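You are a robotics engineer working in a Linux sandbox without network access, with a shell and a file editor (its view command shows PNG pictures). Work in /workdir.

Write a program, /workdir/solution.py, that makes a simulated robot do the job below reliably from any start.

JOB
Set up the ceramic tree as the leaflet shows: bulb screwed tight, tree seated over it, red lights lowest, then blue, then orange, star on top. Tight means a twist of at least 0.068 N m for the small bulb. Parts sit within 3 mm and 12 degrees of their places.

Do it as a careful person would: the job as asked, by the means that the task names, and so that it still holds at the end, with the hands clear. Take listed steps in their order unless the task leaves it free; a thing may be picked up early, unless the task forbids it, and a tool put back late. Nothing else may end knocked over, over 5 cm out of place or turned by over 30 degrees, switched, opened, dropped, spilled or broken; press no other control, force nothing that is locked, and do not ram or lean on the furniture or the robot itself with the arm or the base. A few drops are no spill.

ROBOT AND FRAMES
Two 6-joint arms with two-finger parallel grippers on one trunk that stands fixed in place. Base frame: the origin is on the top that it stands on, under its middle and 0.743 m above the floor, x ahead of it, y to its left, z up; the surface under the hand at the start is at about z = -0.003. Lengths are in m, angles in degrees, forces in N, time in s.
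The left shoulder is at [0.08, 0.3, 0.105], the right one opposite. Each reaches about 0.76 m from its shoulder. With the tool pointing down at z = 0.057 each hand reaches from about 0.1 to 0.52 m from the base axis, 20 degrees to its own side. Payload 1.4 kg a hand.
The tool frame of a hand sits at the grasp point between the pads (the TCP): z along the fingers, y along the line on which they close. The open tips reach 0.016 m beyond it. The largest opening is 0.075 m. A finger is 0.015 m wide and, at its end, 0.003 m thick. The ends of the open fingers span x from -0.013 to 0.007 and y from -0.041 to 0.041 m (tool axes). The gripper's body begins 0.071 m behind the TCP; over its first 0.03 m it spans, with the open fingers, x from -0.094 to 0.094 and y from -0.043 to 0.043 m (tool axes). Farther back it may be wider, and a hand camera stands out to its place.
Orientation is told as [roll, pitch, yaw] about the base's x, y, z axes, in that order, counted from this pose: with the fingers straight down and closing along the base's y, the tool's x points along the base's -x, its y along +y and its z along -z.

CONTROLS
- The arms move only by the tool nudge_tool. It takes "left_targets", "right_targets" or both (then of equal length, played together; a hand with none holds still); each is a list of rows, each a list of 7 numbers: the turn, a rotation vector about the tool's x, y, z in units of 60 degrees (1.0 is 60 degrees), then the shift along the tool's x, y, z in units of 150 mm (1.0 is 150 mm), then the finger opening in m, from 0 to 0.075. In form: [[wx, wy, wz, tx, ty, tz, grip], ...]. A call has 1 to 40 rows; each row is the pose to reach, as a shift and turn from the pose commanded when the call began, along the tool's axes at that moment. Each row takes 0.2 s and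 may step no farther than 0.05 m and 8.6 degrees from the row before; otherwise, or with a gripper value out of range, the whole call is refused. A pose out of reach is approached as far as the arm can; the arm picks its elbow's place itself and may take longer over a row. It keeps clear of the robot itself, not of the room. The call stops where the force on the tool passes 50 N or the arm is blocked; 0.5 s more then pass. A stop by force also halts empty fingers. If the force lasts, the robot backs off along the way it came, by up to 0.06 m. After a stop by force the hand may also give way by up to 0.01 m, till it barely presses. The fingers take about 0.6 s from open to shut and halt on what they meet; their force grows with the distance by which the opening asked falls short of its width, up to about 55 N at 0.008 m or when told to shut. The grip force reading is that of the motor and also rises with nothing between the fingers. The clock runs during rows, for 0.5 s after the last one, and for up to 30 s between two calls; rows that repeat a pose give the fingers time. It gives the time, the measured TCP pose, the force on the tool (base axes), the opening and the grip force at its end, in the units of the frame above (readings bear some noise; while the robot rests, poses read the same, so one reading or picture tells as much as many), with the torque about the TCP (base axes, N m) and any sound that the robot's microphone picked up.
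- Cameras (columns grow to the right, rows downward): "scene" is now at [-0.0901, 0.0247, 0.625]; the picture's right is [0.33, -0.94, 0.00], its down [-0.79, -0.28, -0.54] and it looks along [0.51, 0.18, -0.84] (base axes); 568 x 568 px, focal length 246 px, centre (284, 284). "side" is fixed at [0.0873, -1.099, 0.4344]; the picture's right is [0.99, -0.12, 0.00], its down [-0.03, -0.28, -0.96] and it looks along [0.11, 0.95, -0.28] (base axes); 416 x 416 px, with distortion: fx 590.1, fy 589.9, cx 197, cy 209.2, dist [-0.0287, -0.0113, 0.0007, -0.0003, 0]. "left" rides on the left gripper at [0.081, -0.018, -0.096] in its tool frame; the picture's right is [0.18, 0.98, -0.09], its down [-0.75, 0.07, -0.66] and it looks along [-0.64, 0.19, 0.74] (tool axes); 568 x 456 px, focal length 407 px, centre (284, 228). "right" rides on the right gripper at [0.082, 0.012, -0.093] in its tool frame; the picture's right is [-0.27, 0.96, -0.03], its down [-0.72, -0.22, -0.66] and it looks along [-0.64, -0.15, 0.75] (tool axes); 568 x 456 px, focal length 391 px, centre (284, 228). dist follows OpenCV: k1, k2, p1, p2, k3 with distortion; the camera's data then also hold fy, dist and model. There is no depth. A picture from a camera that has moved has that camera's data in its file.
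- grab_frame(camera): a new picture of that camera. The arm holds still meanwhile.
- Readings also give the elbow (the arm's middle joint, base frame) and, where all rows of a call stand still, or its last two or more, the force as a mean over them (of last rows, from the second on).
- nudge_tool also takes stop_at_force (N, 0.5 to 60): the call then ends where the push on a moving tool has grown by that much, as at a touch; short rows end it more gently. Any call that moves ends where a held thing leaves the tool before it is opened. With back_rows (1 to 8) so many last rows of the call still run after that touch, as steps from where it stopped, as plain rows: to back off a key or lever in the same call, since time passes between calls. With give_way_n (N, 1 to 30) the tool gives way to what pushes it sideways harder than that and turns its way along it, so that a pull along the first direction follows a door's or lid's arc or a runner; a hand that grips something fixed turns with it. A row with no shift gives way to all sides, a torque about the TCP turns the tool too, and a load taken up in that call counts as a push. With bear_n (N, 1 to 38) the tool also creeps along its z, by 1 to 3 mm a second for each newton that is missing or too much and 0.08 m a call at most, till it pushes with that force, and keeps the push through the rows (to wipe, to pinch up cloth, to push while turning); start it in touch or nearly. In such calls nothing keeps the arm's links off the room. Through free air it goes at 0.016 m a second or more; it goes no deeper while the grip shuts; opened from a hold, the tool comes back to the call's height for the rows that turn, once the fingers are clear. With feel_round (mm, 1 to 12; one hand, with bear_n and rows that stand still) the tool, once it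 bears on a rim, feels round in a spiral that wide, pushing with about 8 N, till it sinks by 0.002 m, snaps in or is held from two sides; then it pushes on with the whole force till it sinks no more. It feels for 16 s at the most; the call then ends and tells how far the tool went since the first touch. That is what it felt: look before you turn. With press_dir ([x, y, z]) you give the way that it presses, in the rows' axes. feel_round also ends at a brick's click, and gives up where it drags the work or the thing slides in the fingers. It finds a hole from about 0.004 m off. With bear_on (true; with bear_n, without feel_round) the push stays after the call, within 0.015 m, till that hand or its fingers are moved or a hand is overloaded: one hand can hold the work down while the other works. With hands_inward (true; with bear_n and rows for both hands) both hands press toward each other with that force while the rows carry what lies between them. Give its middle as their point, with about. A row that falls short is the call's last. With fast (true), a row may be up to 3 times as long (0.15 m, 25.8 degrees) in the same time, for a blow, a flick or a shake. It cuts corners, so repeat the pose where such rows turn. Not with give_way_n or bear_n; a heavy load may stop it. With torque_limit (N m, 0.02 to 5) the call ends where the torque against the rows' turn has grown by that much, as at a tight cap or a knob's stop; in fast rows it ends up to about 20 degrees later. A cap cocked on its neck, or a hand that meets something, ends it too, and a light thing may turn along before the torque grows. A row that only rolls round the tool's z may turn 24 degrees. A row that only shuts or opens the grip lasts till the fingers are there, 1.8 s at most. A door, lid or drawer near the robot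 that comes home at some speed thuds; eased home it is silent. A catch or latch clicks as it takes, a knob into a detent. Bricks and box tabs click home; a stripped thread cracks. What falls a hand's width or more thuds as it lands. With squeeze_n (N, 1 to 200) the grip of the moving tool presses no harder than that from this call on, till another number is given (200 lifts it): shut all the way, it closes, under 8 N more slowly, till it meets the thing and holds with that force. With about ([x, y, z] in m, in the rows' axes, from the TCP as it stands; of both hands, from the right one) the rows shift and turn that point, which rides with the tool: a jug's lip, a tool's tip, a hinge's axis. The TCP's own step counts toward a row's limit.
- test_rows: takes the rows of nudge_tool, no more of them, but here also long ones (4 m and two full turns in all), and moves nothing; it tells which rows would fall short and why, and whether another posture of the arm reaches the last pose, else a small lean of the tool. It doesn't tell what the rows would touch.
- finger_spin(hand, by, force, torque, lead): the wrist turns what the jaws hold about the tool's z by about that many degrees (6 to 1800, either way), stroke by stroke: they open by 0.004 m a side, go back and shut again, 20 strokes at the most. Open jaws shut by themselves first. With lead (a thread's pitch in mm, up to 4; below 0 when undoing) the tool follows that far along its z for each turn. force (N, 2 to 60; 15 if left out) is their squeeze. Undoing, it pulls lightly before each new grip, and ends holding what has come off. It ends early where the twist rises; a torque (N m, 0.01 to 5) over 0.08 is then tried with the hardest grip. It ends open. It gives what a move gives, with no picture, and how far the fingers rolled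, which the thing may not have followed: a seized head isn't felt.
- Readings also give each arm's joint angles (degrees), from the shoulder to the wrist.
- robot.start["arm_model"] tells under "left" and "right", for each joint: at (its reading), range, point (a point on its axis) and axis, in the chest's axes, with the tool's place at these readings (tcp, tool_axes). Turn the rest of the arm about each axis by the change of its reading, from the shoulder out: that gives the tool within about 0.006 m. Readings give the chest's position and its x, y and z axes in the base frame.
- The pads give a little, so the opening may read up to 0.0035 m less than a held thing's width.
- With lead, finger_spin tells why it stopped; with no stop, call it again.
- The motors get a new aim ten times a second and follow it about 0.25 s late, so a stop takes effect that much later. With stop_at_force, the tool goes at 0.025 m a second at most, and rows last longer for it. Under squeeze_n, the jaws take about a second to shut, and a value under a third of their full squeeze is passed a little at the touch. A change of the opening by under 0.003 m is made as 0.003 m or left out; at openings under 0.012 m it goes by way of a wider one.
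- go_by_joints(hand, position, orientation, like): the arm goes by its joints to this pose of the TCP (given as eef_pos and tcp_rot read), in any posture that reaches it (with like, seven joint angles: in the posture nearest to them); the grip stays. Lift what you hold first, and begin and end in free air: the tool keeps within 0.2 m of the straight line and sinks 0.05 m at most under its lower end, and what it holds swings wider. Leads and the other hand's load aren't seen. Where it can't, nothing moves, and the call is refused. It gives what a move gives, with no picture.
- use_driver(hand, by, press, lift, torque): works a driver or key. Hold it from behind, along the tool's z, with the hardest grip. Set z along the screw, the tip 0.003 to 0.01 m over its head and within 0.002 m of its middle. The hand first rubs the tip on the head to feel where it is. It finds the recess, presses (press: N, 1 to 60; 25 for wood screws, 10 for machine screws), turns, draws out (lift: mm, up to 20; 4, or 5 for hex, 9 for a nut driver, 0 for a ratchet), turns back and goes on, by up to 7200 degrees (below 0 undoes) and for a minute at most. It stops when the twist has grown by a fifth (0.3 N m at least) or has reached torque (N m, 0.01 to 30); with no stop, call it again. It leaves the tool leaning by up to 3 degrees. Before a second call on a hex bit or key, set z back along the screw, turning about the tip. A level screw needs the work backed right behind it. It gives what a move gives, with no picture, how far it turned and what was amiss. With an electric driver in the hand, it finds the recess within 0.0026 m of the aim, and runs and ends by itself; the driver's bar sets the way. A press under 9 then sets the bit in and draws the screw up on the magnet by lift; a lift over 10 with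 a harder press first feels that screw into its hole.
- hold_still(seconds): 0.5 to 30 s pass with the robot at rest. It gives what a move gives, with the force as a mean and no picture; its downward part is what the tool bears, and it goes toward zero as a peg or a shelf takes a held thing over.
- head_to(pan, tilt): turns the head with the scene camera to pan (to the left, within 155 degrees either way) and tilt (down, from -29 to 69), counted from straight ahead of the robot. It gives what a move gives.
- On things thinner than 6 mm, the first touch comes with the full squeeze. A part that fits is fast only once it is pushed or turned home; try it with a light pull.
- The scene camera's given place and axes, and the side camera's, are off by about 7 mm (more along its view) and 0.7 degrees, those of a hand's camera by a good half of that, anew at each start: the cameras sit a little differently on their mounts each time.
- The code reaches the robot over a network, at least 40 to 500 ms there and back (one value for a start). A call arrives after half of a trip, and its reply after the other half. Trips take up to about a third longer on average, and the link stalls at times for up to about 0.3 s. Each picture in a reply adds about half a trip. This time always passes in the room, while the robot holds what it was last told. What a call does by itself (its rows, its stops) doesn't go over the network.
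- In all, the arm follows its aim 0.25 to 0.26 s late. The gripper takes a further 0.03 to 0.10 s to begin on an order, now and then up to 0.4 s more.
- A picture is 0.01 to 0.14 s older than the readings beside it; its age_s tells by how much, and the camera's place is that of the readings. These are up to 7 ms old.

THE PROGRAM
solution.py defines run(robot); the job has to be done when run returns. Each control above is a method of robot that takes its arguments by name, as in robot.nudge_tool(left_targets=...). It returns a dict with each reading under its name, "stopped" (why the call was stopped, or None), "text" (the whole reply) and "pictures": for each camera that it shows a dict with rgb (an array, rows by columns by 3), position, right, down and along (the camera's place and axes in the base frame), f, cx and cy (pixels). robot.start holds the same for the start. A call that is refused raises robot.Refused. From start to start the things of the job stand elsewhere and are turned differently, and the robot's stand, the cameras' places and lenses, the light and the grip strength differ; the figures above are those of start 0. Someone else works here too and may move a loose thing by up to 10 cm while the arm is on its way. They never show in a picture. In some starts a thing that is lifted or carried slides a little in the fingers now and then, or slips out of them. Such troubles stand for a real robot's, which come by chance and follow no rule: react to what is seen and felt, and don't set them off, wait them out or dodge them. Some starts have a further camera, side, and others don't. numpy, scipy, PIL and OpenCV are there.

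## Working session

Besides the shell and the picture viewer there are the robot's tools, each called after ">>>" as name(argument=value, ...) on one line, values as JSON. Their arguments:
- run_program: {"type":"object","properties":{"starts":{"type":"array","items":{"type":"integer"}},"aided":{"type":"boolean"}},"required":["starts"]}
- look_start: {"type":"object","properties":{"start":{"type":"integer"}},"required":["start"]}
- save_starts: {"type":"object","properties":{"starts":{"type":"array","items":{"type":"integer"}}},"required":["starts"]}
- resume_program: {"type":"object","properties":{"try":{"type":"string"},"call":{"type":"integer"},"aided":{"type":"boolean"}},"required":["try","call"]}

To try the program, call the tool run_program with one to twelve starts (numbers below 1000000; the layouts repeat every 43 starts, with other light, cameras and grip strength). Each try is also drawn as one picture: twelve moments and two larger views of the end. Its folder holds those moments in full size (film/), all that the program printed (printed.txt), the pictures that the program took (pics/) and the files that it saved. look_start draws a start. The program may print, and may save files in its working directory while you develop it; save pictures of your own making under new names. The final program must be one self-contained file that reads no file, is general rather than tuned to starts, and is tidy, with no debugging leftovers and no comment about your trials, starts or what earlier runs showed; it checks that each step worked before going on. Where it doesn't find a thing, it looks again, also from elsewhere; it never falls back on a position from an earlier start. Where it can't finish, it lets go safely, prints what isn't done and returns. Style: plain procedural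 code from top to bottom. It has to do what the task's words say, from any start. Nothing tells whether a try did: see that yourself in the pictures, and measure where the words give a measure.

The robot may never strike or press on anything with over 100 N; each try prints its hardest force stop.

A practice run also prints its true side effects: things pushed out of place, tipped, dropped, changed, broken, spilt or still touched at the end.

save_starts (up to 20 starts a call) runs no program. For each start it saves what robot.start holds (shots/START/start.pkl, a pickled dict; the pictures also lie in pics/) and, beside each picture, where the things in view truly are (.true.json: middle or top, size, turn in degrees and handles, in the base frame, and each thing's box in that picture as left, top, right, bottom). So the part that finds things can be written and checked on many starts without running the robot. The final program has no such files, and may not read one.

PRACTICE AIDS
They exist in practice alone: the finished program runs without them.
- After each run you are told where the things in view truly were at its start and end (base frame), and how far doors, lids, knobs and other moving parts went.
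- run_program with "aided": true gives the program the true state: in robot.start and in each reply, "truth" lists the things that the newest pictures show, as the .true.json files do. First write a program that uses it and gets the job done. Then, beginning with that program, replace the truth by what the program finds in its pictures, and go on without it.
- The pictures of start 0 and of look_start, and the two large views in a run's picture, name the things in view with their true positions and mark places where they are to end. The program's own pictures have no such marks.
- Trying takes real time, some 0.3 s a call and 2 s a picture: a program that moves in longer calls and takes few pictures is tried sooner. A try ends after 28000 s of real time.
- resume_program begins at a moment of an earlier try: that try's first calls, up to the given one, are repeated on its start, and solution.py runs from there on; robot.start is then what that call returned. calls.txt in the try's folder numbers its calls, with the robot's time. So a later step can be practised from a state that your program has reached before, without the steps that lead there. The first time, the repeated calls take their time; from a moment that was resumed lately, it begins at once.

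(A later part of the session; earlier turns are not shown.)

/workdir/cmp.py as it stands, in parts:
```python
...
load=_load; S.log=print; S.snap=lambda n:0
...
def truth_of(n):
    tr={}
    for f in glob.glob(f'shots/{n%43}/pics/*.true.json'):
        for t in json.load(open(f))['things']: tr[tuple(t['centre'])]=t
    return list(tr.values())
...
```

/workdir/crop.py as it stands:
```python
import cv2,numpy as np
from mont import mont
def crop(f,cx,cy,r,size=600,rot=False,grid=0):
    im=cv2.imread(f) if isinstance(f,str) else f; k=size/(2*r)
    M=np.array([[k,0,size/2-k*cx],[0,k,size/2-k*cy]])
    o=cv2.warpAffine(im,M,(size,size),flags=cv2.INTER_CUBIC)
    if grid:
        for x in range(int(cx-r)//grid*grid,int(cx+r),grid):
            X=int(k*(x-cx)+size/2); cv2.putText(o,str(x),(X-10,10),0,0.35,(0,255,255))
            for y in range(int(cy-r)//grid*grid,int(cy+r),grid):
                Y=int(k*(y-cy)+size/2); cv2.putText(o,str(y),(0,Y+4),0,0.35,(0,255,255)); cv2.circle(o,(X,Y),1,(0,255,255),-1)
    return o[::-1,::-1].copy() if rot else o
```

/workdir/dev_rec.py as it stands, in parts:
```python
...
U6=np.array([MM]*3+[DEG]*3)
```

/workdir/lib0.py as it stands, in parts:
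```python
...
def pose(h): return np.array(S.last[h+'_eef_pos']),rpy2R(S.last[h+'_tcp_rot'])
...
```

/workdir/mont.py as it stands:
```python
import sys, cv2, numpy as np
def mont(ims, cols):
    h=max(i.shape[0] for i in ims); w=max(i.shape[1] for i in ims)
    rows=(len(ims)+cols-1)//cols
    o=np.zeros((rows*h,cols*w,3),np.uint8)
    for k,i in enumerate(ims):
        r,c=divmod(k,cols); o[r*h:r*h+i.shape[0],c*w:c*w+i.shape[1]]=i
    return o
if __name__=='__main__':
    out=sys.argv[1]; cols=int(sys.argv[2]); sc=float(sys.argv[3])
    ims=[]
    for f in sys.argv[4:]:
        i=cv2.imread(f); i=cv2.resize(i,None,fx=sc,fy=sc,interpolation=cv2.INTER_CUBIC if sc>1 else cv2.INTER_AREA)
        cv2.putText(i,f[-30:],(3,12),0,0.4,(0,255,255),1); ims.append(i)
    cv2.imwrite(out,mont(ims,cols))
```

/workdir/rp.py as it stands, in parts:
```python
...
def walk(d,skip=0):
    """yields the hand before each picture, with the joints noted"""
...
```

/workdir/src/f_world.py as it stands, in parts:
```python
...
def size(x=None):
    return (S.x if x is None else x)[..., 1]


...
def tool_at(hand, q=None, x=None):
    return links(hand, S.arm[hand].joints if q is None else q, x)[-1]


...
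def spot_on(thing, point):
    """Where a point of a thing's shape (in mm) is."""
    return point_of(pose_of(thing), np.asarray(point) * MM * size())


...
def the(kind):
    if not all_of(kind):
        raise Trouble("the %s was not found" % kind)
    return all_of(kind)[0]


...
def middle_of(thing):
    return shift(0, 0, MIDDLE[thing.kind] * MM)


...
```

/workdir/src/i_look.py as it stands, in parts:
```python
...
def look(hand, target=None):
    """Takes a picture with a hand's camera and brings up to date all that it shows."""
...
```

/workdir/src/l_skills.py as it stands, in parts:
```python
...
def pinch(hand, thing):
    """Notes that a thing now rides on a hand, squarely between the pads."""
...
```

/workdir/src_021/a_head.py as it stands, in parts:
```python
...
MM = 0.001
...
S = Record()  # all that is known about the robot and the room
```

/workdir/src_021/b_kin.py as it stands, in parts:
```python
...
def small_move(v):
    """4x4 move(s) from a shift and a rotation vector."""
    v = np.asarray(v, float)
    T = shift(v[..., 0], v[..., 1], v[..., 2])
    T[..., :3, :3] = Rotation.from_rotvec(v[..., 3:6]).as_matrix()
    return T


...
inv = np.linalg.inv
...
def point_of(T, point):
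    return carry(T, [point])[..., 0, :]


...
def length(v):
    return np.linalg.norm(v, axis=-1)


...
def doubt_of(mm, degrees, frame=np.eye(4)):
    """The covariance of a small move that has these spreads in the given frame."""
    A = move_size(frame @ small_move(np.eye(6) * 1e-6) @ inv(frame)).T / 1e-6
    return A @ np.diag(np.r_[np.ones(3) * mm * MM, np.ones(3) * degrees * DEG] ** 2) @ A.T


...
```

```bash
cd /workdir && cut -c1-200 runs/023_start21/log.txt | head -90; grep -n "1147" runs/021_start21/log.txt | head -3; awk '$1>=1147' runs/021_start21/log.txt | cut -c1-180 | head -60
```

```text
1147 0s p0 SNAP next
1147 0s p0 move orange 13 right ('orange', 2) cost 1.08 lean -80
1158 2018s p4 take orange 13 miss [-0.4,0.4,-0.8,0.4,-0.3,-0.2]
1159 2021s p4   width 11.5 12.2 force 19.9
1164 2032s p5 no watch no place to look from
1171 2040s p8   bring orange 15 [0.6,0.1,-0.9] slip [1.0,4.6,-1.6,3.8,-1.0,0.2] [-1.3,-2.4,1.1] 
1173 2042s p9   bring orange 8 [0.2,0.6,-1.9] slip [1.0,4.5,-1.5,3.8,-1.0,0.2] [-0.2,0.4,1.6] 
1177 2047s p10   bring orange 1.5 [-0.4,-1.5,-6.6] slip [1.0,4.5,-1.5,3.7,-1.0,0.0] [0.4,-1.7,2.0] 
1181 2052s p11   bring orange 1.5 [-0.4,-1.6,-6.7] slip [1.0,4.4,-1.4,3.7,-1.0,-0.0] [-0.6,-1.3,1.2] 
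1181 2052s p11 RIM 0
1187 2061s p14   bring orange 15 [0.1,-0.0,-1.0] slip [1.0,4.7,-1.4,4.1,-1.1,0.6] [0.2,2.9,-0.6] 
1189 2064s p15   bring orange 8 [0.3,0.0,-0.7] slip [1.0,4.6,-1.4,4.1,-1.1,0.3] [-0.1,-2.4,1.6] 
1193 2068s p16   bring orange 1.5 [-0.2,-1.6,-6.8] slip [1.0,4.6,-1.4,4.1,-1.1,0.2] [-1.0,-2.0,2.5] 
1197 2073s p17   bring orange 1.5 [-0.2,-1.7,-6.8] slip [1.0,4.5,-1.3,4.1,-1.1,0.1] [-0.7,-2.1,1.9] 
1197 2073s p17 RIM 1
1204 2084s p20   bring orange 15 [0.1,0.0,0.7] slip [1.0,4.8,-1.3,4.6,-1.1,0.2] [1.1,1.0,0.0] 
1206 2086s p21   bring orange 8 [-0.1,0.2,-0.6] slip [1.0,4.8,-1.3,4.6,-1.1,0.2] [-0.4,-1.3,0.3] 
1210 2091s p22   bring orange 1.5 [-0.3,-1.0,-7.1] slip [1.0,4.8,-1.3,4.7,-1.1,0.1] [0.5,-0.8,1.7] 
1214 2096s p23   bring orange 1.5 [-0.3,-0.9,-7.1] slip [1.0,4.9,-1.3,4.7,-1.1,0.0] [-0.7,-2.5,3.2] 
1214 2096s p23 RIM 2
1222 2108s p26   bring orange 15 [0.1,-0.8,0.9] slip [1.1,5.1,-1.4,5.1,-1.1,0.3] [-0.4,-1.6,1.8] 
1224 2110s p27   bring orange 8 [-0.2,-0.8,-1.6] slip [1.1,5.1,-1.4,5.0,-1.1,0.3] [-0.6,-3.3,1.8] 
1228 2115s p28   bring orange 1.5 [-0.2,-1.0,-8.1] slip [1.1,5.0,-1.3,5.0,-1.1,0.4] [-0.8,-3.2,2.2] 
1232 2120s p29   bring orange 1.5 [-0.2,-1.0,-8.1] slip [1.1,5.0,-1.3,5.0,-1.1,0.4] [-0.1,-2.8,2.1] 
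1232 2120s p29 RIM 3
1240 2132s p32   bring orange 15 [-0.3,0.9,0.5] slip [1.1,5.3,-1.3,5.4,-1.1,0.5] [0.3,1.4,0.1] 
1242 2134s p33   bring orange 8 [0.2,0.3,-0.3] slip [1.1,5.3,-1.3,5.5,-1.1,0.5] [-0.5,1.0,0.3] 
1246 2139s p34   bring orange 1.5 [-0.5,-0.9,-6.3] slip [1.1,5.3,-1.3,5.5,-1.1,0.6] [-1.6,-1.7,2.0] 
1250 2144s p35   bring orange 1.5 [-0.2,-0.4,-6.0] slip [1.1,5.3,-1.3,5.5,-1.2,0.8] [-1.2,-3.5,2.8] 
1250 2144s p35 RIM 4
1257 2155s p38   bring orange 15 [0.4,-0.6,0.4] slip [1.1,5.4,-1.3,5.7,-1.1,1.1] [-0.6,-2.7,0.9] 
1261 2160s p39   bring orange 8 [0.1,-0.9,-2.5] slip [1.1,5.4,-1.3,5.8,-1.1,1.1] [-0.5,-2.2,0.6] 
1265 2165s p40   bring orange 8 [-0.1,-0.8,-2.5] slip [1.1,5.4,-1.3,5.8,-1.1,1.1] [-0.5,-0.6,0.7] 
1265 2165s p40 RIM 5
1273 2176s p43   bring orange 15 [-1.1,-2.6,-5.2] slip [1.1,5.5,-1.3,5.9,-1.1,1.1] [0.2,0.1,1.5] 
1277 2182s p44   bring orange 15 [0.2,0.6,3.2] slip [1.1,5.6,-1.3,6.0,-1.1,1.2] [0.5,-0.6,-0.5] 
1281 2186s p45   bring orange 15 [-0.1,-0.5,0.5] slip [1.1,5.7,-1.3,6.1,-1.1,1.3] [-0.2,0.0,0.5] 
1284 2190s p46   bring orange 8 [0.3,0.3,-1.4] slip [1.1,5.7,-1.3,6.1,-1.1,1.3] [-0.5,-2.0,2.0] 
1288 2195s p47   bring orange 1.5 [-1.2,0.1,-6.0] slip [1.1,5.7,-1.3,6.1,-1.1,1.3] [0.8,-0.4,2.6] 
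1292 2200s p48   bring orange 1.5 [-1.4,-0.4,-5.8] slip [1.1,5.5,-1.2,6.7,-1.2,1.2] [-0.8,-3.6,2.0] 
1292 2200s p48 RIM 6
1300 2213s p51   bring orange 15 [-0.1,-0.0,-0.2] slip [1.1,6.2,-1.3,7.3,-1.0,1.3] [0.1,0.2,2.0] 
1302 2215s p52   bring orange 8 [-0.2,-0.3,-0.4] slip [1.1,6.2,-1.3,7.3,-1.0,1.3] [-0.1,-0.7,1.7] 
1306 2220s p53   bring orange 1.5 [0.1,-0.8,-5.2] slip [1.1,6.2,-1.3,7.3,-1.0,1.3] [0.0,-0.4,1.1] 
1310 2225s p54   bring orange 1.5 [0.3,-0.7,-5.1] slip [1.1,6.2,-1.3,7.3,-1.0,1.3] [0.2,1.5,0.9] 
1310 2225s p54 RIM 7
1311 2230s p54 TROUBLE the orange does not go into its place
1311 2230s p54 SNAP next
1313 2234s p54 move orange 13 right ('orange', 2) cost 0.399 lean -88
1314 2237s p54 no watch no place to look from
1321 2244s p57   bring orange 15 [-0.1,-0.4,1.1] slip [1.1,6.3,-1.2,7.9,-1.0,1.4] [0.3,-1.1,1.0] 
1325 2249s p58   bring orange 8 [0.1,-0.3,-1.9] slip [1.1,6.2,-1.2,7.9,-1.0,1.4] [-0.6,-0.5,0.3] 
1329 2254s p59   bring orange 1.5 [-0.2,-0.1,-6.1] slip [1.1,6.2,-1.2,7.9,-1.0,1.4] [0.3,-1.6,1.0] 
1333 2259s p60   bring orange 1.5 [-0.2,-0.2,-6.1] slip [1.1,6.1,-1.2,7.9,-1.1,1.3] [-0.4,-0.5,1.5] 
1333 2259s p60 RIM 0
1341 2271s p63   bring orange 15 [0.2,0.5,0.3] slip [1.1,6.1,-1.2,7.8,-1.0,1.1] [-0.7,-2.6,1.3] 
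1343 2273s p64   bring orange 8 [0.3,-0.0,-1.1] slip [1.1,6.0,-1.2,7.8,-1.0,1.1] [-0.6,-1.1,1.1] 
1347 2278s p65   bring orange 1.5 [0.0,-0.3,-6.9] slip [1.1,6.0,-1.2,7.8,-1.0,1.1] [0.2,-2.1,1.5] 
1351 2283s p66   bring orange 1.5 [-0.7,-0.6,-6.0] slip [1.1,5.9,-1.2,7.7,-1.0,1.0] [0.2,-1.5,1.2] 
1351 2283s p66 RIM 1
1359 2295s p69   bring orange 15 [-0.7,0.3,-3.4] slip [1.0,5.7,-1.2,7.5,-0.9,0.9] [-0.3,-1.2,1.2] 
1362 2299s p70   bring orange 15 [0.2,0.5,0.8] slip [1.0,5.7,-1.2,7.5,-0.9,0.9] [-0.3,-1.5,0.7] 
1365 2302s p71   bring orange 8 [0.0,-0.4,-0.5] slip [1.0,5.7,-1.1,7.5,-0.9,0.8] [-0.7,-1.9,0.8] 
1369 2307s p72   bring orange 1.5 [-0.2,-1.2,-7.0] slip [1.0,5.7,-1.1,7.4,-0.9,0.8] [-0.1,-1.7,1.2] 
1373 2313s p73   bring orange 1.5 [-0.1,-1.4,-7.0] slip [1.0,5.6,-1.1,7.4,-0.9,0.7] [0.4,-1.1,0.6] 
1373 2313s p73 RIM 2
1381 2324s p76   bring orange 15 [-0.3,0.7,1.6] slip [1.0,5.7,-1.1,7.4,-0.8,0.6] [-0.4,-2.3,-0.5] 
1384 2328s p77   bring orange 15 [0.1,0.3,0.8] slip [1.0,5.7,-1.1,7.5,-0.8,0.6] [-0.9,-2.2,0.1] 
1386 2330s p78   bring orange 8 [-0.2,-0.6,-1.0] slip [1.0,5.7,-1.1,7.4,-0.8,0.5] [-0.5,-2.7,1.5] 
1390 2335s p79   bring orange 1.5 [-0.1,-0.5,-7.4] slip [1.0,5.6,-1.1,7.4,-0.8,0.4] [-0.1,-2.5,1.8] 
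1394 2340s p80   bring orange 1.5 [-0.0,-0.5,-7.3] slip [1.0,5.6,-1.1,7.3,-0.8,0.3] [0.1,-2.4,2.1] 
1394 2340s p80 RIM 3
1402 2352s p83   bring orange 15 [-0.4,0.0,-0.5] slip [1.0,5.6,-1.1,7.3,-0.7,0.2] [-0.3,2.0,-0.4] 
1406 2358s p84   bring orange 8 [0.0,0.3,-2.6] slip [1.0,5.7,-1.1,7.4,-0.7,0.2] [-0.3,-0.3,1.3] 
1410 2362s p85   bring orange 8 [0.3,0.1,-0.5] slip [1.0,5.7,-1.1,7.4,-0.7,0.2] [-0.4,-1.5,0.3] 
1414 2367s p86   bring orange 1.5 [0.3,0.1,-4.5] slip [1.0,5.6,-1.1,7.4,-0.7,0.1] [0.6,-1.6,1.3] 
1418 2372s p87   bring orange 1.5 [0.6,0.2,-4.3] slip [1.0,5.6,-1.1,7.4,-0.7,0.0] [-1.1,-2.8,2.1] 
1418 2372s p87 RIM 4
1426 2384s p90   bring orange 15 [0.3,0.7,0.4] slip [1.0,5.7,-1.1,7.5,-0.7,-0.0] [-0.4,-2.8,0.7] 
1430 2389s p91   bring orange 8 [0.5,0.2,-1.8] slip [1.0,5.6,-1.1,7.5,-0.7,-0.1] [-0.6,-2.4,0.7] 
1434 2394s p92   bring orange 1.5 [-0.4,-1.2,-8.5] slip [1.0,5.7,-1.1,7.6,-0.7,-0.1] [-1.9,-1.6,2.4] 
1438 2400s p93   bring orange 1.5 [-0.5,-1.3,-8.5] slip [1.0,5.7,-1.2,7.7,-0.7,-0.1] [-1.1,-1.3,1.2] 
1438 2400s p93 RIM 5
1446 2412s p96   bring orange 15 [0.1,0.7,-0.5] slip [1.0,6.1,-1.1,8.6,-0.7,-0.1] [0.5,1.6,-0.5] 
1450 2417s p97   bring orange 8 [0.2,-0.2,-0.9] slip [1.0,6.2,-1.1,8.9,-0.7,-0.0] [-0.5,-1.0,0.3] 
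1454 2422s p98   bring orange 1.5 [-0.0,-0.9,-7.3] slip [1.0,6.3,-1.1,9.1,-0.7,-0.0] [0.2,-2.1,1.6] 
1458 2427s p99   bring orange 1.5 [-0.0,-0.9,-7.3] slip [1.0,6.3,-1.1,9.3,-0.8,0.0] [-0.4,-3.3,3.4] 
1458 2427s p99 RIM 6
1466 2439s p102   bring orange 15 [1.3,-0.9,1.3] slip [1.1,6.8,-0.9,10.3,-0.8,0.2] [-0.9,0.5,0.8] 
1468 2442s p103   bring orange 15 [0.3,-0.6,0.2] slip [1.1,6.9,-0.9,10.4,-0.9,0.2] [0.1,0.3,-0.1] 
128:653 1147s p167 put red [0.0,-0.2,1.1,-1.9,0.9,0.4]
129:653 1147s p167 SNAP next
130:653 1147s p167 move red 7 left ('red', 1) cost 1.76 lean -40
1147 2001s p351 check_on orange 11 2 2
1147 2001s p351 SNAP next
1147 2001s p351 move orange 13 right ('orange', 2) cost 1.22 lean -80
1162 2024s p355 take orange 13 miss [1.0,1.0,-0.3,1.0,-0.3,-0.4]
1163 2026s p355   width 11.5 12.2 force 20.2
1168 2037s p356 no watch no place to look from
1175 2044s p359   bring orange 15 [-0.7,-0.6,0.3] slip [-0.1,0.4,-0.1,0.9,0.1,1.7] [-0.1,-2.8,-0.4] 
1179 2049s p360   bring orange 8 [0.0,-0.0,-2.0] slip [-0.1,0.4,-0.1,0.9,0.1,1.7] [-0.4,-2.1,0.2] 
1183 2054s p361   bring orange 1.5 [-0.4,-0.0,-8.5] slip [-0.1,0.4,-0.1,0.9,0.1,1.7] [-1.2,-2.6,1.2] 
1187 2059s p362   bring orange 1.5 [-0.5,-1.3,-8.5] slip [-0.1,0.3,-0.1,0.8,0.1,1.8] [-0.3,-2.7,1.1] 
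1187 2059s p362 TROUBLE the orange does not go into its place
1187 2059s p362 SNAP next
1189 2066s p362 move orange 13 right ('orange', 2) cost 0.484 lean -81
1190 2068s p362 no watch no place to look from
1197 2076s p365   bring orange 15 [0.0,-0.4,-0.4] slip [-0.1,1.4,-0.3,1.9,0.2,2.2] [-1.4,-0.5,0.0] 
1201 2081s p366   bring orange 8 [-0.2,0.3,-1.7] slip [-0.1,1.4,-0.3,1.9,0.2,2.2] [-1.8,-2.0,1.5] 
1205 2086s p367   bring orange 1.5 [-0.7,-0.3,-8.3] slip [-0.1,1.4,-0.3,1.9,0.2,2.2] [-1.2,-2.7,2.1] 
1209 2091s p368   bring orange 1.5 [-0.6,-0.4,-8.3] slip [-0.1,1.4,-0.3,1.9,0.2,2.2] [0.1,-2.7,1.8] 
1209 2091s p368 TROUBLE the orange does not go into its place
1209 2091s p368 SNAP next
1211 2098s p368 move orange 13 right ('orange', 2) cost 0.41 lean -82
1212 2100s p368 no watch no place to look from
1219 2108s p371   bring orange 15 [0.5,-0.4,-1.2] slip [0.0,2.4,-0.4,2.9,0.1,2.1] [0.7,-1.4,2.0] 
1223 2113s p372   bring orange 8 [0.0,0.1,-1.5] slip [0.0,2.4,-0.4,2.9,0.1,2.1] [-0.8,-1.7,0.8] 
1227 2118s p373   bring orange 1.5 [-0.7,-0.4,-8.0] slip [0.0,2.4,-0.4,2.9,0.1,2.1] [-0.4,-2.5,1.9] 
1231 2122s p374   bring orange 1.5 [-0.3,-0.6,-8.0] slip [0.0,2.4,-0.5,2.8,0.1,2.0] [-0.7,-3.2,1.3] 
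1231 2122s p374 TROUBLE the orange does not go into its place
1231 2122s p374 SNAP next
1233 2130s p374 put aside orange [152.0,-52.0,14.3] 0.0702
1238 2143s p374 SNAP next
1242 2151s p376 check_on orange 13 2 2
1242 2151s p376 move orange 13 right ('orange', 2) cost 2.56 lean -80
1253 2165s p380 take orange 13 miss [0.2,1.0,-0.7,-0.1,0.0,-0.1]
1254 2168s p380   width 11.5 12.2 force 20.5
1259 2179s p381 no watch no place to look from
1266 2187s p384   bring orange 15 [0.2,0.2,2.6] slip [0.8,0.3,0.1,0.6,-0.3,0.6] [-0.4,-2.3,0.0] 
1270 2192s p385   bring orange 15 [0.1,0.3,2.1] slip [0.8,0.4,0.0,0.6,-0.4,0.4] [-0.6,-1.7,-0.4] 
1274 2197s p386   bring orange 15 [-0.6,0.4,1.9] slip [0.8,0.5,-0.0,0.6,-0.4,0.3] [-0.7,-2.2,0.3] 
1278 2202s p387   bring orange 8 [-0.2,-0.0,-2.9] slip [0.8,0.5,-0.0,0.5,-0.3,0.2] [-0.7,-1.9,0.9] 
1282 2207s p388   bring orange 8 [-0.2,0.1,-2.0] slip [0.8,0.5,-0.1,0.5,-0.4,0.3] [-0.8,-1.0,0.4] 
1286 2211s p389   bring orange 1.5 [-0.4,0.0,-8.4] slip [0.8,0.6,-0.1,0.5,-0.4,0.2] [-1.3,-1.4,1.2] 
1290 2216s p390   bring orange 1.5 [-0.3,-0.0,-8.4] slip [0.9,0.7,-0.1,0.6,-0.4,0.2] [-0.2,-2.4,1.6] 
1290 2216s p390 TROUBLE the orange does not go into its place
1290 2216s p390 SNAP next
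1292 2223s p390 move orange 13 right ('orange', 2) cost 0.325 lean -82
1293 2225s p390 no watch no place to look from
1299 2231s p393   bring orange 15 [0.7,0.2,-0.6] slip [1.3,1.6,-0.3,1.7,-0.8,-0.0] [-0.7,-0.8,0.7] 
1302 2235s p394   bring orange 8 [-0.4,-0.2,-1.7] slip [1.3,1.7,-0.4,1.7,-0.9,-0.1] [0.0,-0.8,1.0] 
1306 2240s p395   bring orange 1.5 [-0.4,-1.3,-8.1] slip [1.3,1.8,-0.4,1.7,-0.9,-0.4] [-0.4,-1.4,2.7] 
1310 2245s p396   bring orange 1.5 [-0.4,-1.1,-8.0] slip [1.4,1.9,-0.5,1.8,-0.9,-0.6] [-0.7,-2.6,2.5] 
1310 2245s p396 TROUBLE the orange does not go into its place
1310 2245s p396 SNAP next
1312 2251s p396 move orange 13 right ('orange', 2) cost 0.416 lean -83
1313 2255s p396 no watch no place to look from
1320 2263s p399   bring orange 15 [0.4,1.2,4.9] slip [1.5,2.1,-0.4,2.5,-1.1,0.1] [-0.1,0.4,-2.1] 
1323 2266s p400   bring orange 15 [0.2,0.3,-1.4] slip [1.5,2.2,-0.4,2.5,-1.1,0.4] [0.2,1.4,-1.1] 
1326 2270s p401   bring orange 8 [0.6,-0.0,-1.5] slip [1.5,2.2,-0.5,2.6,-1.0,0.4] [-1.4,-1.4,0.9] 
1330 2275s p402   bring orange 1.5 [0.0,-0.6,-8.0] slip [1.5,2.3,-0.5,2.6,-1.0,0.5] [-0.4,-3.8,0.8] 
1334 2280s p403   bring orange 1.5 [0.1,-0.6,-8.0] slip [1.5,2.3,-0.5,2.6,-1.0,0.6] [-0.2,-4.3,2.6] 
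1334 2280s p403 TROUBLE the orange does not go into its place
```

```bash
cd /workdir && cat cr.py; python mont.py view/a.png 3 0.55 runs/023_start21/v00{4,5,8,9}.jpg runs/023_start21/v0{11,35}.jpg; cp view/a.png view/b.png; python cr.py 4 55 3 023_start21:4 :5 :8 :9 :11 :23 :29 :35 :48 :54 :87 :93
```

```text
# cr.py COLS HALF ZOOM run:pic ... : crops of overlays round the fingertips (or picture centre)
import sys,cv2,numpy as np,json,os
cols,half,z=int(sys.argv[1]),int(sys.argv[2]),float(sys.argv[3]); ims=[]
for a in sys.argv[4:]:
    p=a.split(':'); run=p[0] if p[0] else run
    im=cv2.imread('runs/%s/v%03d.jpg'%(run,int(p[1]))); c=(426,300)
    if os.path.exists('runs/%s/at.txt'%run):
        c={int(l.split()[0]):tuple(int(float(x)*1.5) for x in l.split()[1:]) for l in open('runs/%s/at.txt'%run)}.get(int(p[1]),c)
    if len(p)>2: c=int(p[2]),int(p[3])
    im=cv2.getRectSubPix(im,(2*half,2*half),c); im=cv2.resize(im,None,fx=z,fy=z,interpolation=cv2.INTER_CUBIC)
    cv2.putText(im,run[4:]+' '+p[1],(3,16),0,0.55,(0,255,255),1); ims.append(im)
while len(ims)%cols: ims.append(ims[0]*0)
cv2.imwrite('view/a.png',np.vstack([np.hstack(ims[i:i+cols]) for i in range(0,len(ims),cols)]))
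```

View /workdir/view/b.png

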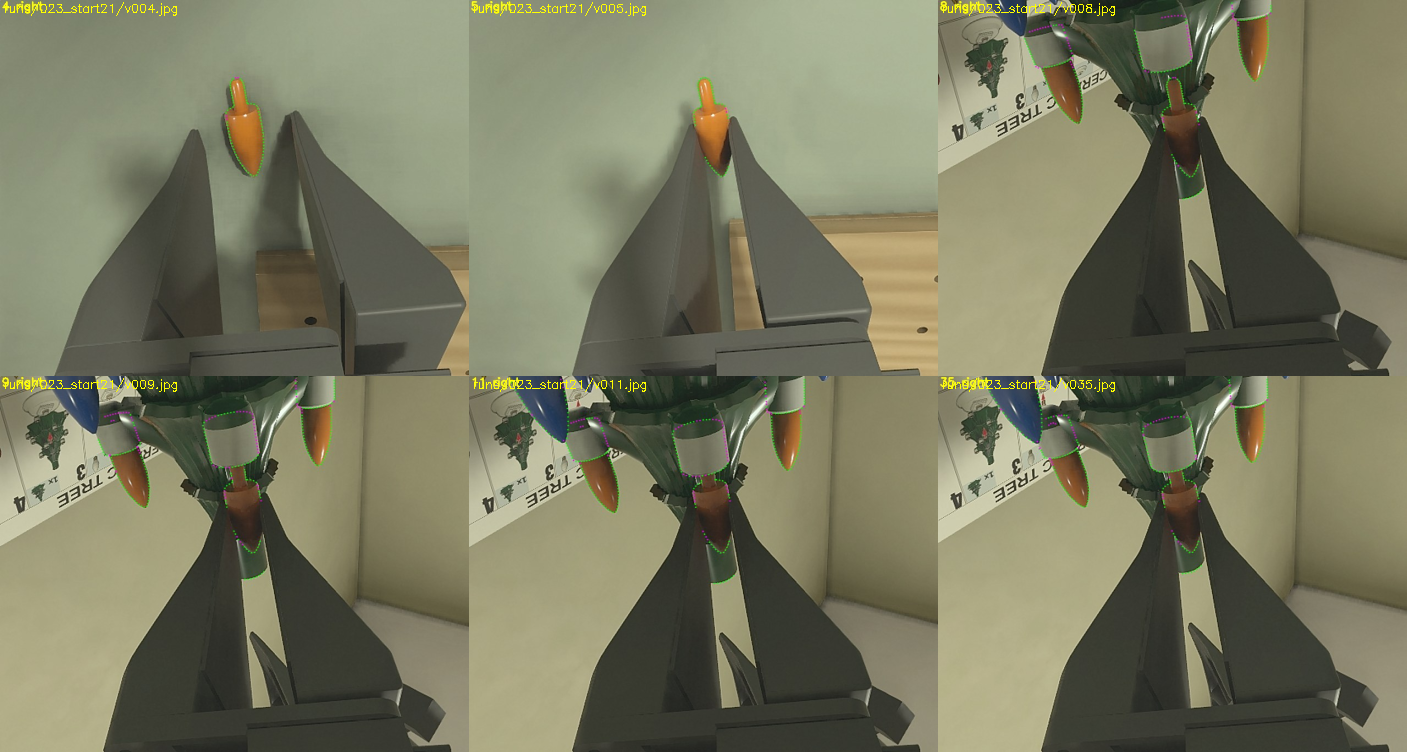

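View /workdir/view/a.png

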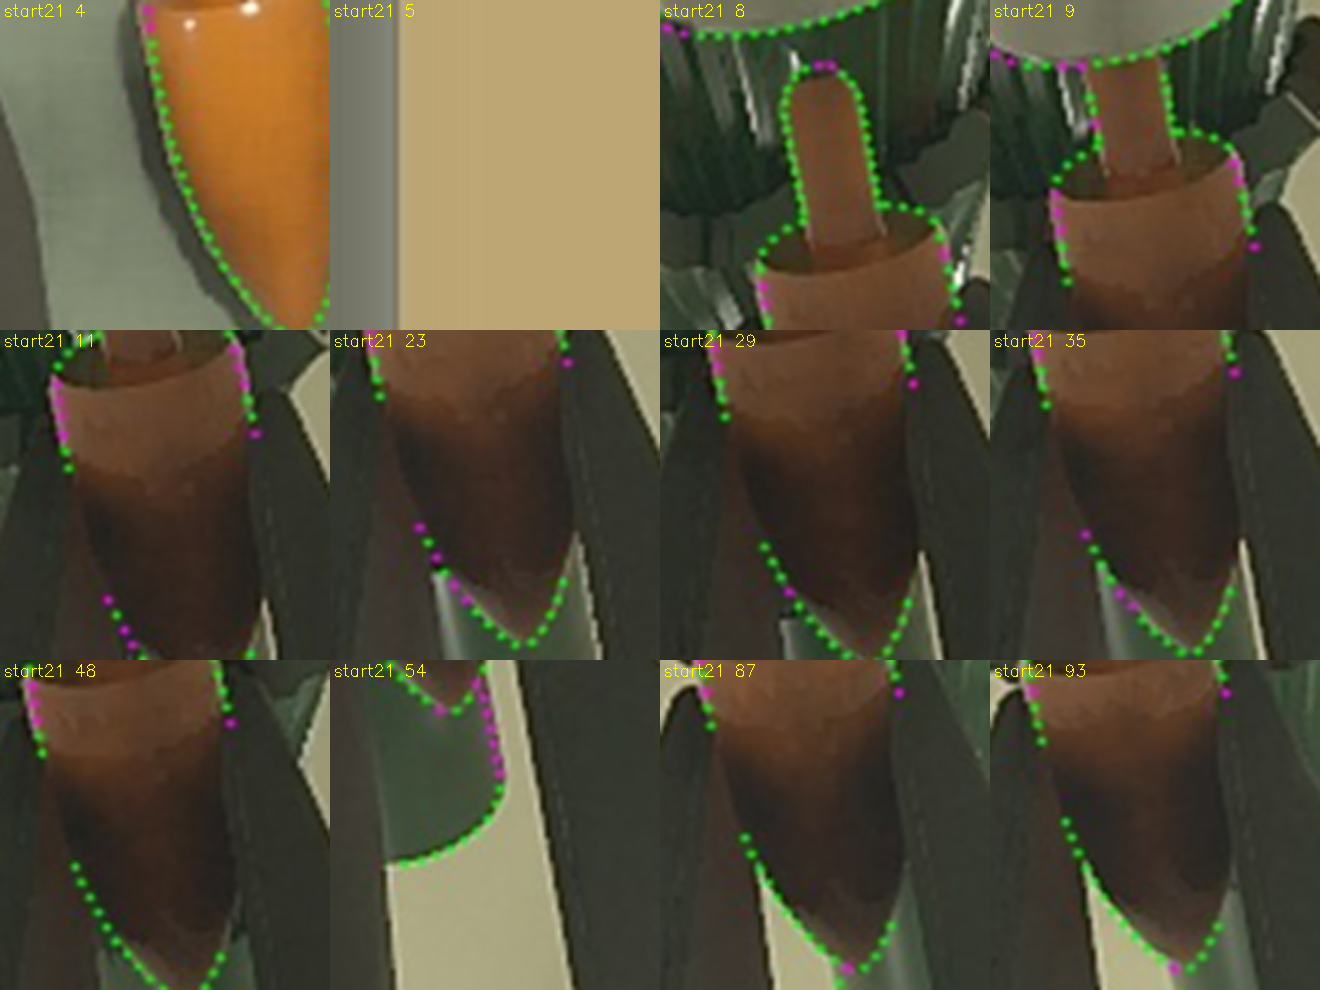

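```bash
cd /workdir && tail -32 runs/023_start21/log.txt | grep -v '^ ' | cut -c1-150; awk '$1>=1334' runs/021_start21/log.txt | grep -v 'bring orange \(15\|8\)' | cut -c1-150 | head -50
```

```text
1648 2687s p157 TROUBLE the orange does not go into its place
1648 2687s p157 SNAP next
1648 2687s p157 Traceback (most recent call last):
SystemError: enough

1648 2687s p157   0 base [259.9,321.5,11.4] tilt 0 yaw 16
1648 2687s p157   1 tree [259.5,320.0,110.3] tilt 0 yaw 14
1648 2687s p157   2 board [297.9,67.1,-2.1] tilt 0 yaw -77
1648 2687s p157   3 star [371.3,63.2,24.6] tilt 1 yaw 91
1648 2687s p157   4 red [319.4,284.4,45.6] tilt 0 yaw 105
1648 2687s p157   7 red [199.6,356.5,45.4] tilt 0 yaw -38
1648 2687s p157   8 blue [270.9,265.3,90.2] tilt 2 yaw -6
1648 2687s p157   9 blue [314.2,333.9,89.9] tilt 3 yaw 94
1648 2687s p157   10 blue [204.9,306.6,89.8] tilt 1 yaw -132
1648 2687s p157   11 orange [223.5,338.3,133.4] tilt 3 yaw 50
1648 2687s p157   13 orange [236.3,287.2,153.5] tilt 1 yaw 171
1648 2687s p157   21 red [224.1,260.6,45.4] tilt 1 yaw 64
1648 2687s p157   22 red [295.9,380.8,45.4] tilt 2 yaw 59
1648 2687s p157   23 blue [246.3,374.3,89.7] tilt 2 yaw 171
1648 2687s p157   24 orange [292.3,297.9,132.8] tilt 2 yaw 62
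1648 2687s p157   25 orange [280.7,355.5,134.0] tilt 1 yaw 139
1648 2687s p157   46 bulb [259.8,321.3,45.3] tilt 1 yaw 139
1648 2687s p157 size 0.982 table -9.7 real 1915 cpu 76
1334 2280s p403   bring orange 1.5 [0.1,-0.6,-8.0] slip [1.5,2.3,-0.5,2.6,-1.0,0.6] [-0.2,-4.3,2.6] 
1334 2280s p403 TROUBLE the orange does not go into its place
1334 2280s p403 SNAP next
1336 2286s p403 put aside orange [152.0,-52.0,14.3] 0.154
1341 2299s p403 SNAP next
1345 2306s p405 check_on orange 13 2 2
1345 2306s p405 move orange 13 right ('orange', 2) cost 4.33 lean -80
1358 2325s p409 take orange 13 miss [0.6,1.2,-1.5,-0.1,-0.0,0.1]
1359 2327s p409   width 11.5 12.2 force 19.6
1364 2338s p410 no watch no place to look from
1383 2361s p416   bring orange 1.5 [-0.3,-0.9,-8.4] slip [0.9,-0.4,-0.5,-0.3,-0.5,-0.6] [-1.0,-3.5,2.9] 
1387 2365s p417   bring orange 1.5 [-0.2,-0.9,-8.4] slip [0.9,-0.3,-0.5,-0.3,-0.5,-0.6] [-0.7,-3.0,1.7] 
1387 2365s p417 TROUBLE the orange does not go into its place
1387 2365s p417 SNAP next
1389 2372s p417 move orange 13 right ('orange', 2) cost 0.642 lean -81
1390 2374s p417 no watch no place to look from
1405 2392s p422 TROUBLE the orange does not go into its place
1405 2392s p422 SNAP next
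1407 2398s p422 move orange 13 right ('orange', 2) cost 0.599 lean -81
1408 2400s p422 no watch no place to look from
1423 2417s p427   bring orange 1.5 [-0.2,-0.8,-7.9] slip [1.9,0.9,-0.8,0.8,-1.3,-0.7] [0.4,-1.6,0.8] 
1427 2422s p428   bring orange 1.5 [-0.0,-0.7,-8.0] slip [1.9,0.9,-0.9,0.7,-1.3,-0.8] [-0.1,-1.4,1.3] 
1427 2422s p428 TROUBLE the orange does not go into its place
1427 2422s p428 SNAP next
1429 2428s p428 put aside orange [152.0,-52.0,14.2] 0.219
1434 2441s p428 SNAP next
1439 2450s p430 check_on orange 13 2 2
1439 2450s p430 move orange 13 left None cost 4.33 lean 90
1454 2487s p434 take orange 13 miss [-0.1,0.7,-0.5,0.9,-0.5,0.5]
1455 2490s p434   width 11.8 12.2 force 19.9
1466 2504s p439   bring orange 1.5 [0.2,-0.0,-0.7] slip [0.0,-1.1,-0.4,-1.8,0.3,-0.9] [-0.3,0.8,0.9] 
1471 2511s p441 put orange [-0.1,-0.3,-1.0,-1.6,0.7,0.2]
1471 2511s p441 SNAP next
1471 2511s p441 move orange 13 right ('orange', 2) cost 3.34 lean -60
1487 2538s p445 take orange 13 miss [0.3,0.1,-2.2,0.7,0.2,-0.5]
1488 2540s p445   width 11.5 12.2 force 22.8
1493 2551s p446 no watch no place to look from
1508 2569s p451 TROUBLE the orange does not go into its place
1508 2569s p451 SNAP next
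1510 2576s p451 move orange 13 right ('orange', 2) cost 0.799 lean -63
1511 2578s p451 no watch no place to look from
1528 2598s p457   bring orange 1.5 [1.6,1.3,-3.1] slip [2.1,3.8,-2.0,11.9,-5.2,-1.3] [1.6,0.2,0.8] 
1531 2602s p458   bring orange 1.5 [-0.5,-0.9,0.8] slip [1.0,2.3,-1.9,9.7,-3.7,-0.8] [0.3,3.7,-0.3] 
1536 2610s p460 put orange [-0.1,0.2,-0.4,-0.6,1.0,0.1]
1536 2610s p460 SNAP next
1536 2610s p460 move star 3 left ('star', 0) cost 0.16 lean -40
1548 2633s p464 take star 3 miss [0.3,0.2,-0.5,0.6,0.2,-0.0]
1549 2636s p464   width 11.5 11.4 force 19.9
1567 2664s p472   bring star 15 [-0.2,0.6,-0.5] slip [-0.2,-0.5,0.2,-0.8,0.1,0.5] [-0.4,0.3,-2.3] 
1570 2667s p474   bring star 8 [-0.7,0.0,-1.1] slip [-0.2,-0.6,0.2,-0.8,0.1,0.6] [-0.2,-0.4,1.2] 
```

View /workdir/runs/023_start21/film.png

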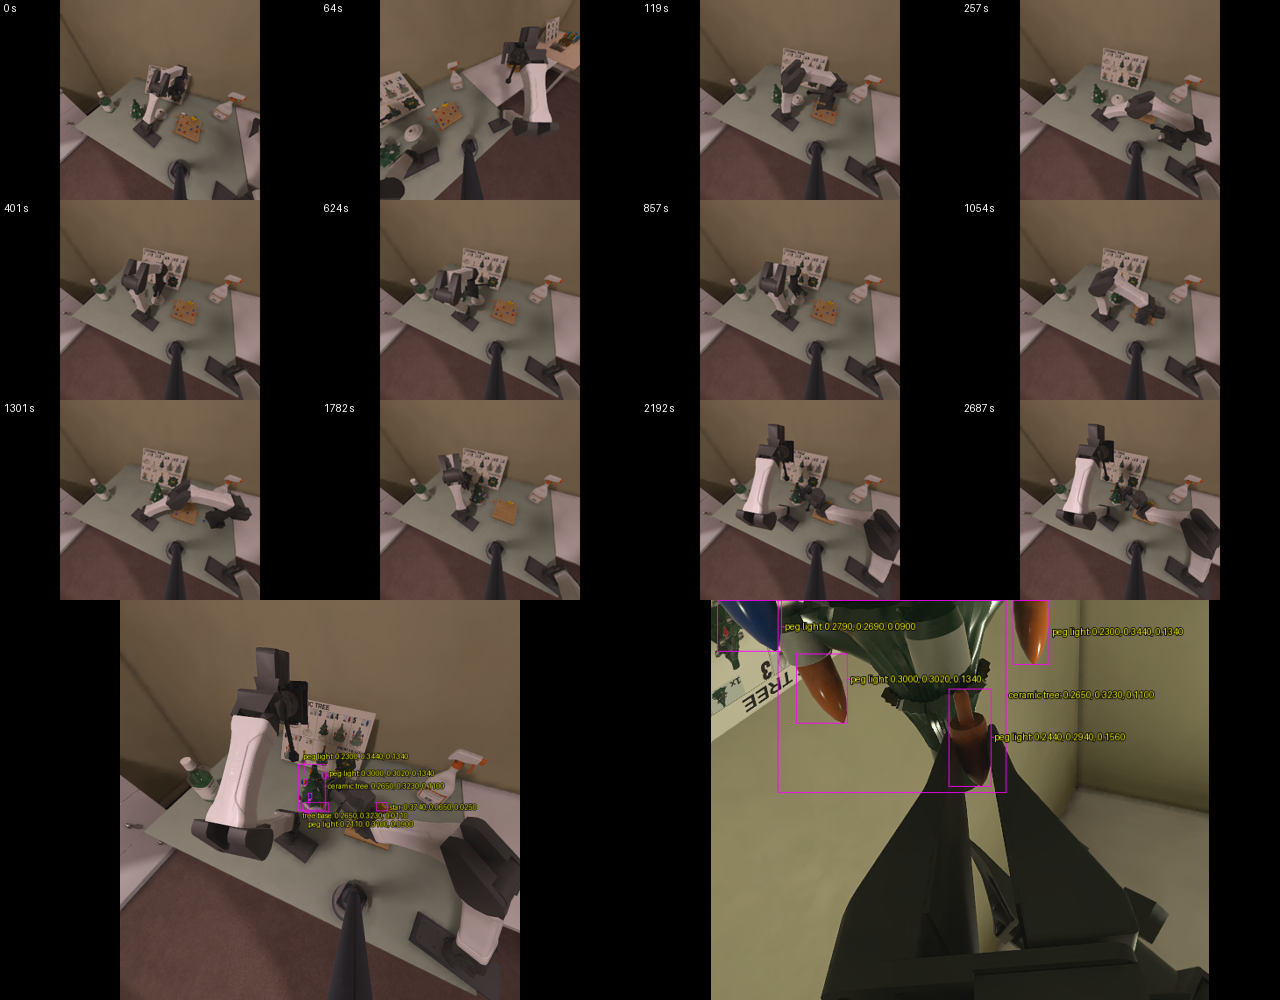

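```bash
cd /workdir && cat rp.py lib.py
```

```text
# replay a recorded try through the current code (replies in order, whatever was asked)
from cmp import *
def raw(d):
    if os.path.exists(f'runs/{d}/rec.pkl'): return pickle.load(open(f'runs/{d}/rec.pkl','rb'))
    f=open(f'runs/{d}/rec.bin','rb'); L=[]
    try:
        while 1: L.append(pickle.load(f))
    except (EOFError,pickle.UnpicklingError): return L[0],L[1:]
def records(d):
    st,L=raw(d)
    for n,k,o in L:
        if isinstance(o,dict):
            for p in (o.get('pictures') or {}).values(): p['rgb']=cv2.imdecode(p['rgb'],1)
    return st,L
def pics(d): return [next(iter(o['pictures'].values())) for n,k,o in records(d)[1] if isinstance(o,dict) and o.get('pictures')]
def gam(p): return np.ascontiguousarray((255*(p['rgb'][...,::-1]/255)**0.75).astype(np.uint8))
class Done(Exception): pass
class Replay:
    class Refused(Exception): pass
    def __init__(s,d,skip=0): s.start,s.L=records(d); s.i=skip
    def __getattr__(s,n):
        def f(**k):
            if s.i>=len(s.L): raise Done()
            if n!='grab_frame' and s.L[s.i][0]=='grab_frame': return s.last
            while n=='grab_frame' and s.L[s.i][0]!=n:
                s.last=note(s.L[s.i][2]); s.i+=1
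                if s.i>=len(s.L): raise Done()
            o=s.L[s.i][2]; s.i+=1
            if isinstance(o,str): raise s.Refused(o)
            if n!='grab_frame': s.last=o
            return o
        return f
def walk(d,skip=0):
    """yields the hand before each picture, with the joints noted"""
    R=Replay(d,skip); S.robot=R; k=0
    while R.i<len(R.L):
        n,a,o=R.L[R.i]
        if n=='grab_frame':
            k+=1; i=R.i; yield k,a['camera']; R.i=i+1
        else:
            R.i+=1
            if isinstance(o,dict) and 'left_eef_pos' in o: note(o)
import pickle,json,os,sys,glob,time
from scipy.optimize import least_squares
for _f in sorted(glob.glob('/workdir/src/*.py')): exec(compile(open(_f).read(),_f,'exec'))
from crop import crop,mont
np.set_printoptions(precision=2,suppress=True,linewidth=220)
U6=np.array([MM]*3+[DEG]*3)
def draw(view,fits,k=2,centre=None,r=None,size=450):
    im=np.ascontiguousarray((255*(view.rgb[...,::-1]/255)**0.75).astype(np.uint8))
    if centre is None: o=cv2.resize(im,None,fx=k,fy=k,interpolation=cv2.INTER_CUBIC); m=lambda u:(u+0.5)*k-0.5
    else: o=crop(im,*centre,r,size); k=size/2/r; m=lambda u:(u-centre)*k+size/2
    for f in fits:
        if f is None: continue
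        for u,h in zip(m(pixels(view,carry(f.pose,f.edges.points))),f.hit): cv2.circle(o,tuple((u*16).astype(int)),14,(0,255,0) if h else (255,0,255),-1,cv2.LINE_AA,4)
    return o
def zoom(view,f,size=450,txt=''):
    u=pixels(view,carry(f.pose,f.edges.points)); o=draw(view,[f],centre=(u.min(0)+u.max(0))/2,r=np.ptp(u,axis=0).max()/2+12,size=size)
    cv2.putText(o,f'{txt} {f.share:.2f} n{f.count:.0f} s{f.surprise:.0f}',(3,14),0,0.45,(0,255,255)); return o
```

```bash
cd /workdir && export OMP_NUM_THREADS=1 OPENBLAS_NUM_THREADS=1 && cat > t17.py <<'E'
from rp import *
load('runs/023_start21/snap_1147.pkl'); S.log=lambda *a:0
t=[t for t in S.things if t.number==13][0]; tree=the('tree')
print('size',size(),{k:S.x[v] for k,v in S.own_size.items()},'mount',S.x[S.arm['right'].mount]/U6,np.sqrt(S.P.diagonal())[S.arm['right'].mount]/U6)
print([ (x['name'],x['size']) for x in truth_of(21)][:5])
for k,hand in walk('023_start21'):
    if k==5: pinch(hand,t)
    v=look(hand,t)
    if k<14 or k%12==0:
        s=''
        for th in S.things:
            f=th.fit
            if f is not None and th.sure:
                pr=inv(doubt_of(20,1.0,middle_of(th))); m=np.linalg.solve(f.told+pr,f.pull); T0=f.pose@inv(small_move(f.move))
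                d0=length((T0@middle_of(th))[:3,3]); d1=length((T0@small_move(m)@middle_of(th))[:3,3])
                s+=' %s%d d%.0f %+.1f w%.2f sh%.2f|'%(th.kind[0],th.number,d0/MM,(d1-d0)/MM,f.wide,f.share)
        print(k,'peg in tool',point_of(inv(tool_at(hand)),spot_on(t,(0,0,21)))/MM,point_of(inv(tool_at(hand)),spot_on(t,(0,0,0)))/MM,s)
    if k>60: break
E
python t17.py
```

```text
size 0.9820200439641518 {'bulb': np.float64(0.9946676041814847), 'star': np.float64(0.9940449775199377), 'red': np.float64(0.997636844462628), 'blue': np.float64(0.997636844462628), 'orange': np.float64(0.997636844462628)} mount [-0.06  1.19  4.52 -0.03 -0.04 -0.19] [0.28 0.21 0.23 0.05 0.11 0.1 ]
[('tree base', [0.12, 0.12, 0.042]), ('ceramic tree', [0.127, 0.127, 0.182]), ('peg light', [0.013, 0.013, 0.038]), ('peg light', [0.013, 0.013, 0.038]), ('peg light', [0.013, 0.013, 0.038])]
1 peg in tool [-4.55 -0.48 40.03] [15.77 -0.22 43.52]  b2 d273 -0.7 w-0.08 sh1.00| o13 d162 +0.1 w-0.04 sh0.97|
2 peg in tool [-3.44 -1.03 33.47] [16.91 -0.74 36.82]  b2 d269 -0.6 w-0.06 sh1.00| o13 d155 +0.3 w-0.01 sh0.99|
3 peg in tool [ 0.67  1.37 19.69] [20.94  1.69 23.47]  o13 d141 +0.5 w-0.06 sh0.96|
4 peg in tool [ 2.99  0.51 12.64] [23.31  0.82 16.13]  o13 d134 -0.1 w0.06 sh0.95|
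5 peg in tool [-3.14  0.03 37.54] [17.16  0.05 41.19]  o13 d158 +4.4 w0.02 sh0.12|
6 peg in tool [-3.14  0.03 37.54] [17.16  0.05 41.2 ]  o13 d158 -0.7 w-0.03 sh0.32| o24 d171 -5.2 w-0.13 sh0.92|
7 peg in tool [-3.15  0.02 37.56] [17.15  0.05 41.21]  t1 d162 +0.2 w0.11 sh0.64| o11 d174 -3.8 w-0.11 sh0.91| o13 d158 +1.3 w-0.01 sh0.09| o24 d168 -3.7 w-0.09 sh0.89|
8 peg in tool [-3.15  0.02 37.56] [17.15  0.05 41.21]  t1 d157 +0.4 w0.14 sh0.63| o11 d170 -3.5 w-0.09 sh0.93| o24 d164 -3.1 w-0.09 sh0.91|
9 peg in tool [-3.2   0.03 37.52] [17.1   0.05 41.17]  t1 d157 -0.6 w0.20 sh0.62| o11 d172 -3.1 w-0.11 sh0.95| o24 d166 -2.9 w-0.11 sh0.85|
10 peg in tool [-3.2   0.03 37.53] [17.09  0.05 41.18]  t1 d155 +0.0 w0.14 sh0.62| b8 d116 -0.8 w-0.00 sh0.83| o11 d170 -3.2 w-0.11 sh0.93| o24 d165 -2.4 w-0.11 sh0.89|
11 peg in tool [-3.22  0.03 37.52] [17.08  0.05 41.16]  t1 d155 +0.2 w0.17 sh0.63| b8 d116 -1.0 w-0.02 sh0.86| o11 d170 -3.2 w-0.11 sh0.93| o24 d165 -2.6 w-0.11 sh0.91|
12 peg in tool [-3.26  0.03 37.51] [17.04  0.05 41.16]  t1 d154 +0.6 w0.14 sh0.56| o11 d168 -2.8 w-0.10 sh0.93| o24 d162 -2.9 w-0.09 sh0.87|
13 peg in tool [-3.28  0.03 37.5 ] [17.01  0.05 41.15]  t1 d155 -0.1 w0.07 sh0.62| o11 d168 -2.6 w-0.08 sh0.93| o24 d162 -2.1 w-0.05 sh0.85|
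24 peg in tool [-3.42  0.03 37.41] [16.88  0.05 41.06]  t1 d157 +0.6 w0.10 sh0.63| o11 d170 -2.2 w-0.07 sh1.00| o13 d158 +1.9 w0.00 sh0.40| o24 d164 -2.7 w-0.09 sh0.82|
36 peg in tool [-3.42  0.03 37.42] [16.88  0.05 41.05]  t1 d158 +0.2 w-0.04 sh0.60| o11 d171 -2.5 w-0.03 sh1.00| o13 d158 +0.4 w-0.00 sh0.29| o24 d164 -3.0 w-0.11 sh0.83|
48 peg in tool [-3.33  0.03 37.45] [16.96  0.05 41.08]  t1 d155 +0.2 w0.06 sh0.59| b8 d116 -1.1 w-0.04 sh0.86| o11 d169 -1.5 w-0.06 sh0.98| o24 d163 -1.1 w-0.02 sh0.86|
60 peg in tool [-12.62  -2.92  32.52] [ 6.48 -3.85 40.23]  t1 d153 -0.1 w0.04 sh0.67| o11 d158 -1.7 w-0.10 sh0.96| o13 d159 -1.9 w0.00 sh0.88| o24 d171 -1.0 w-0.02 sh0.90|
```

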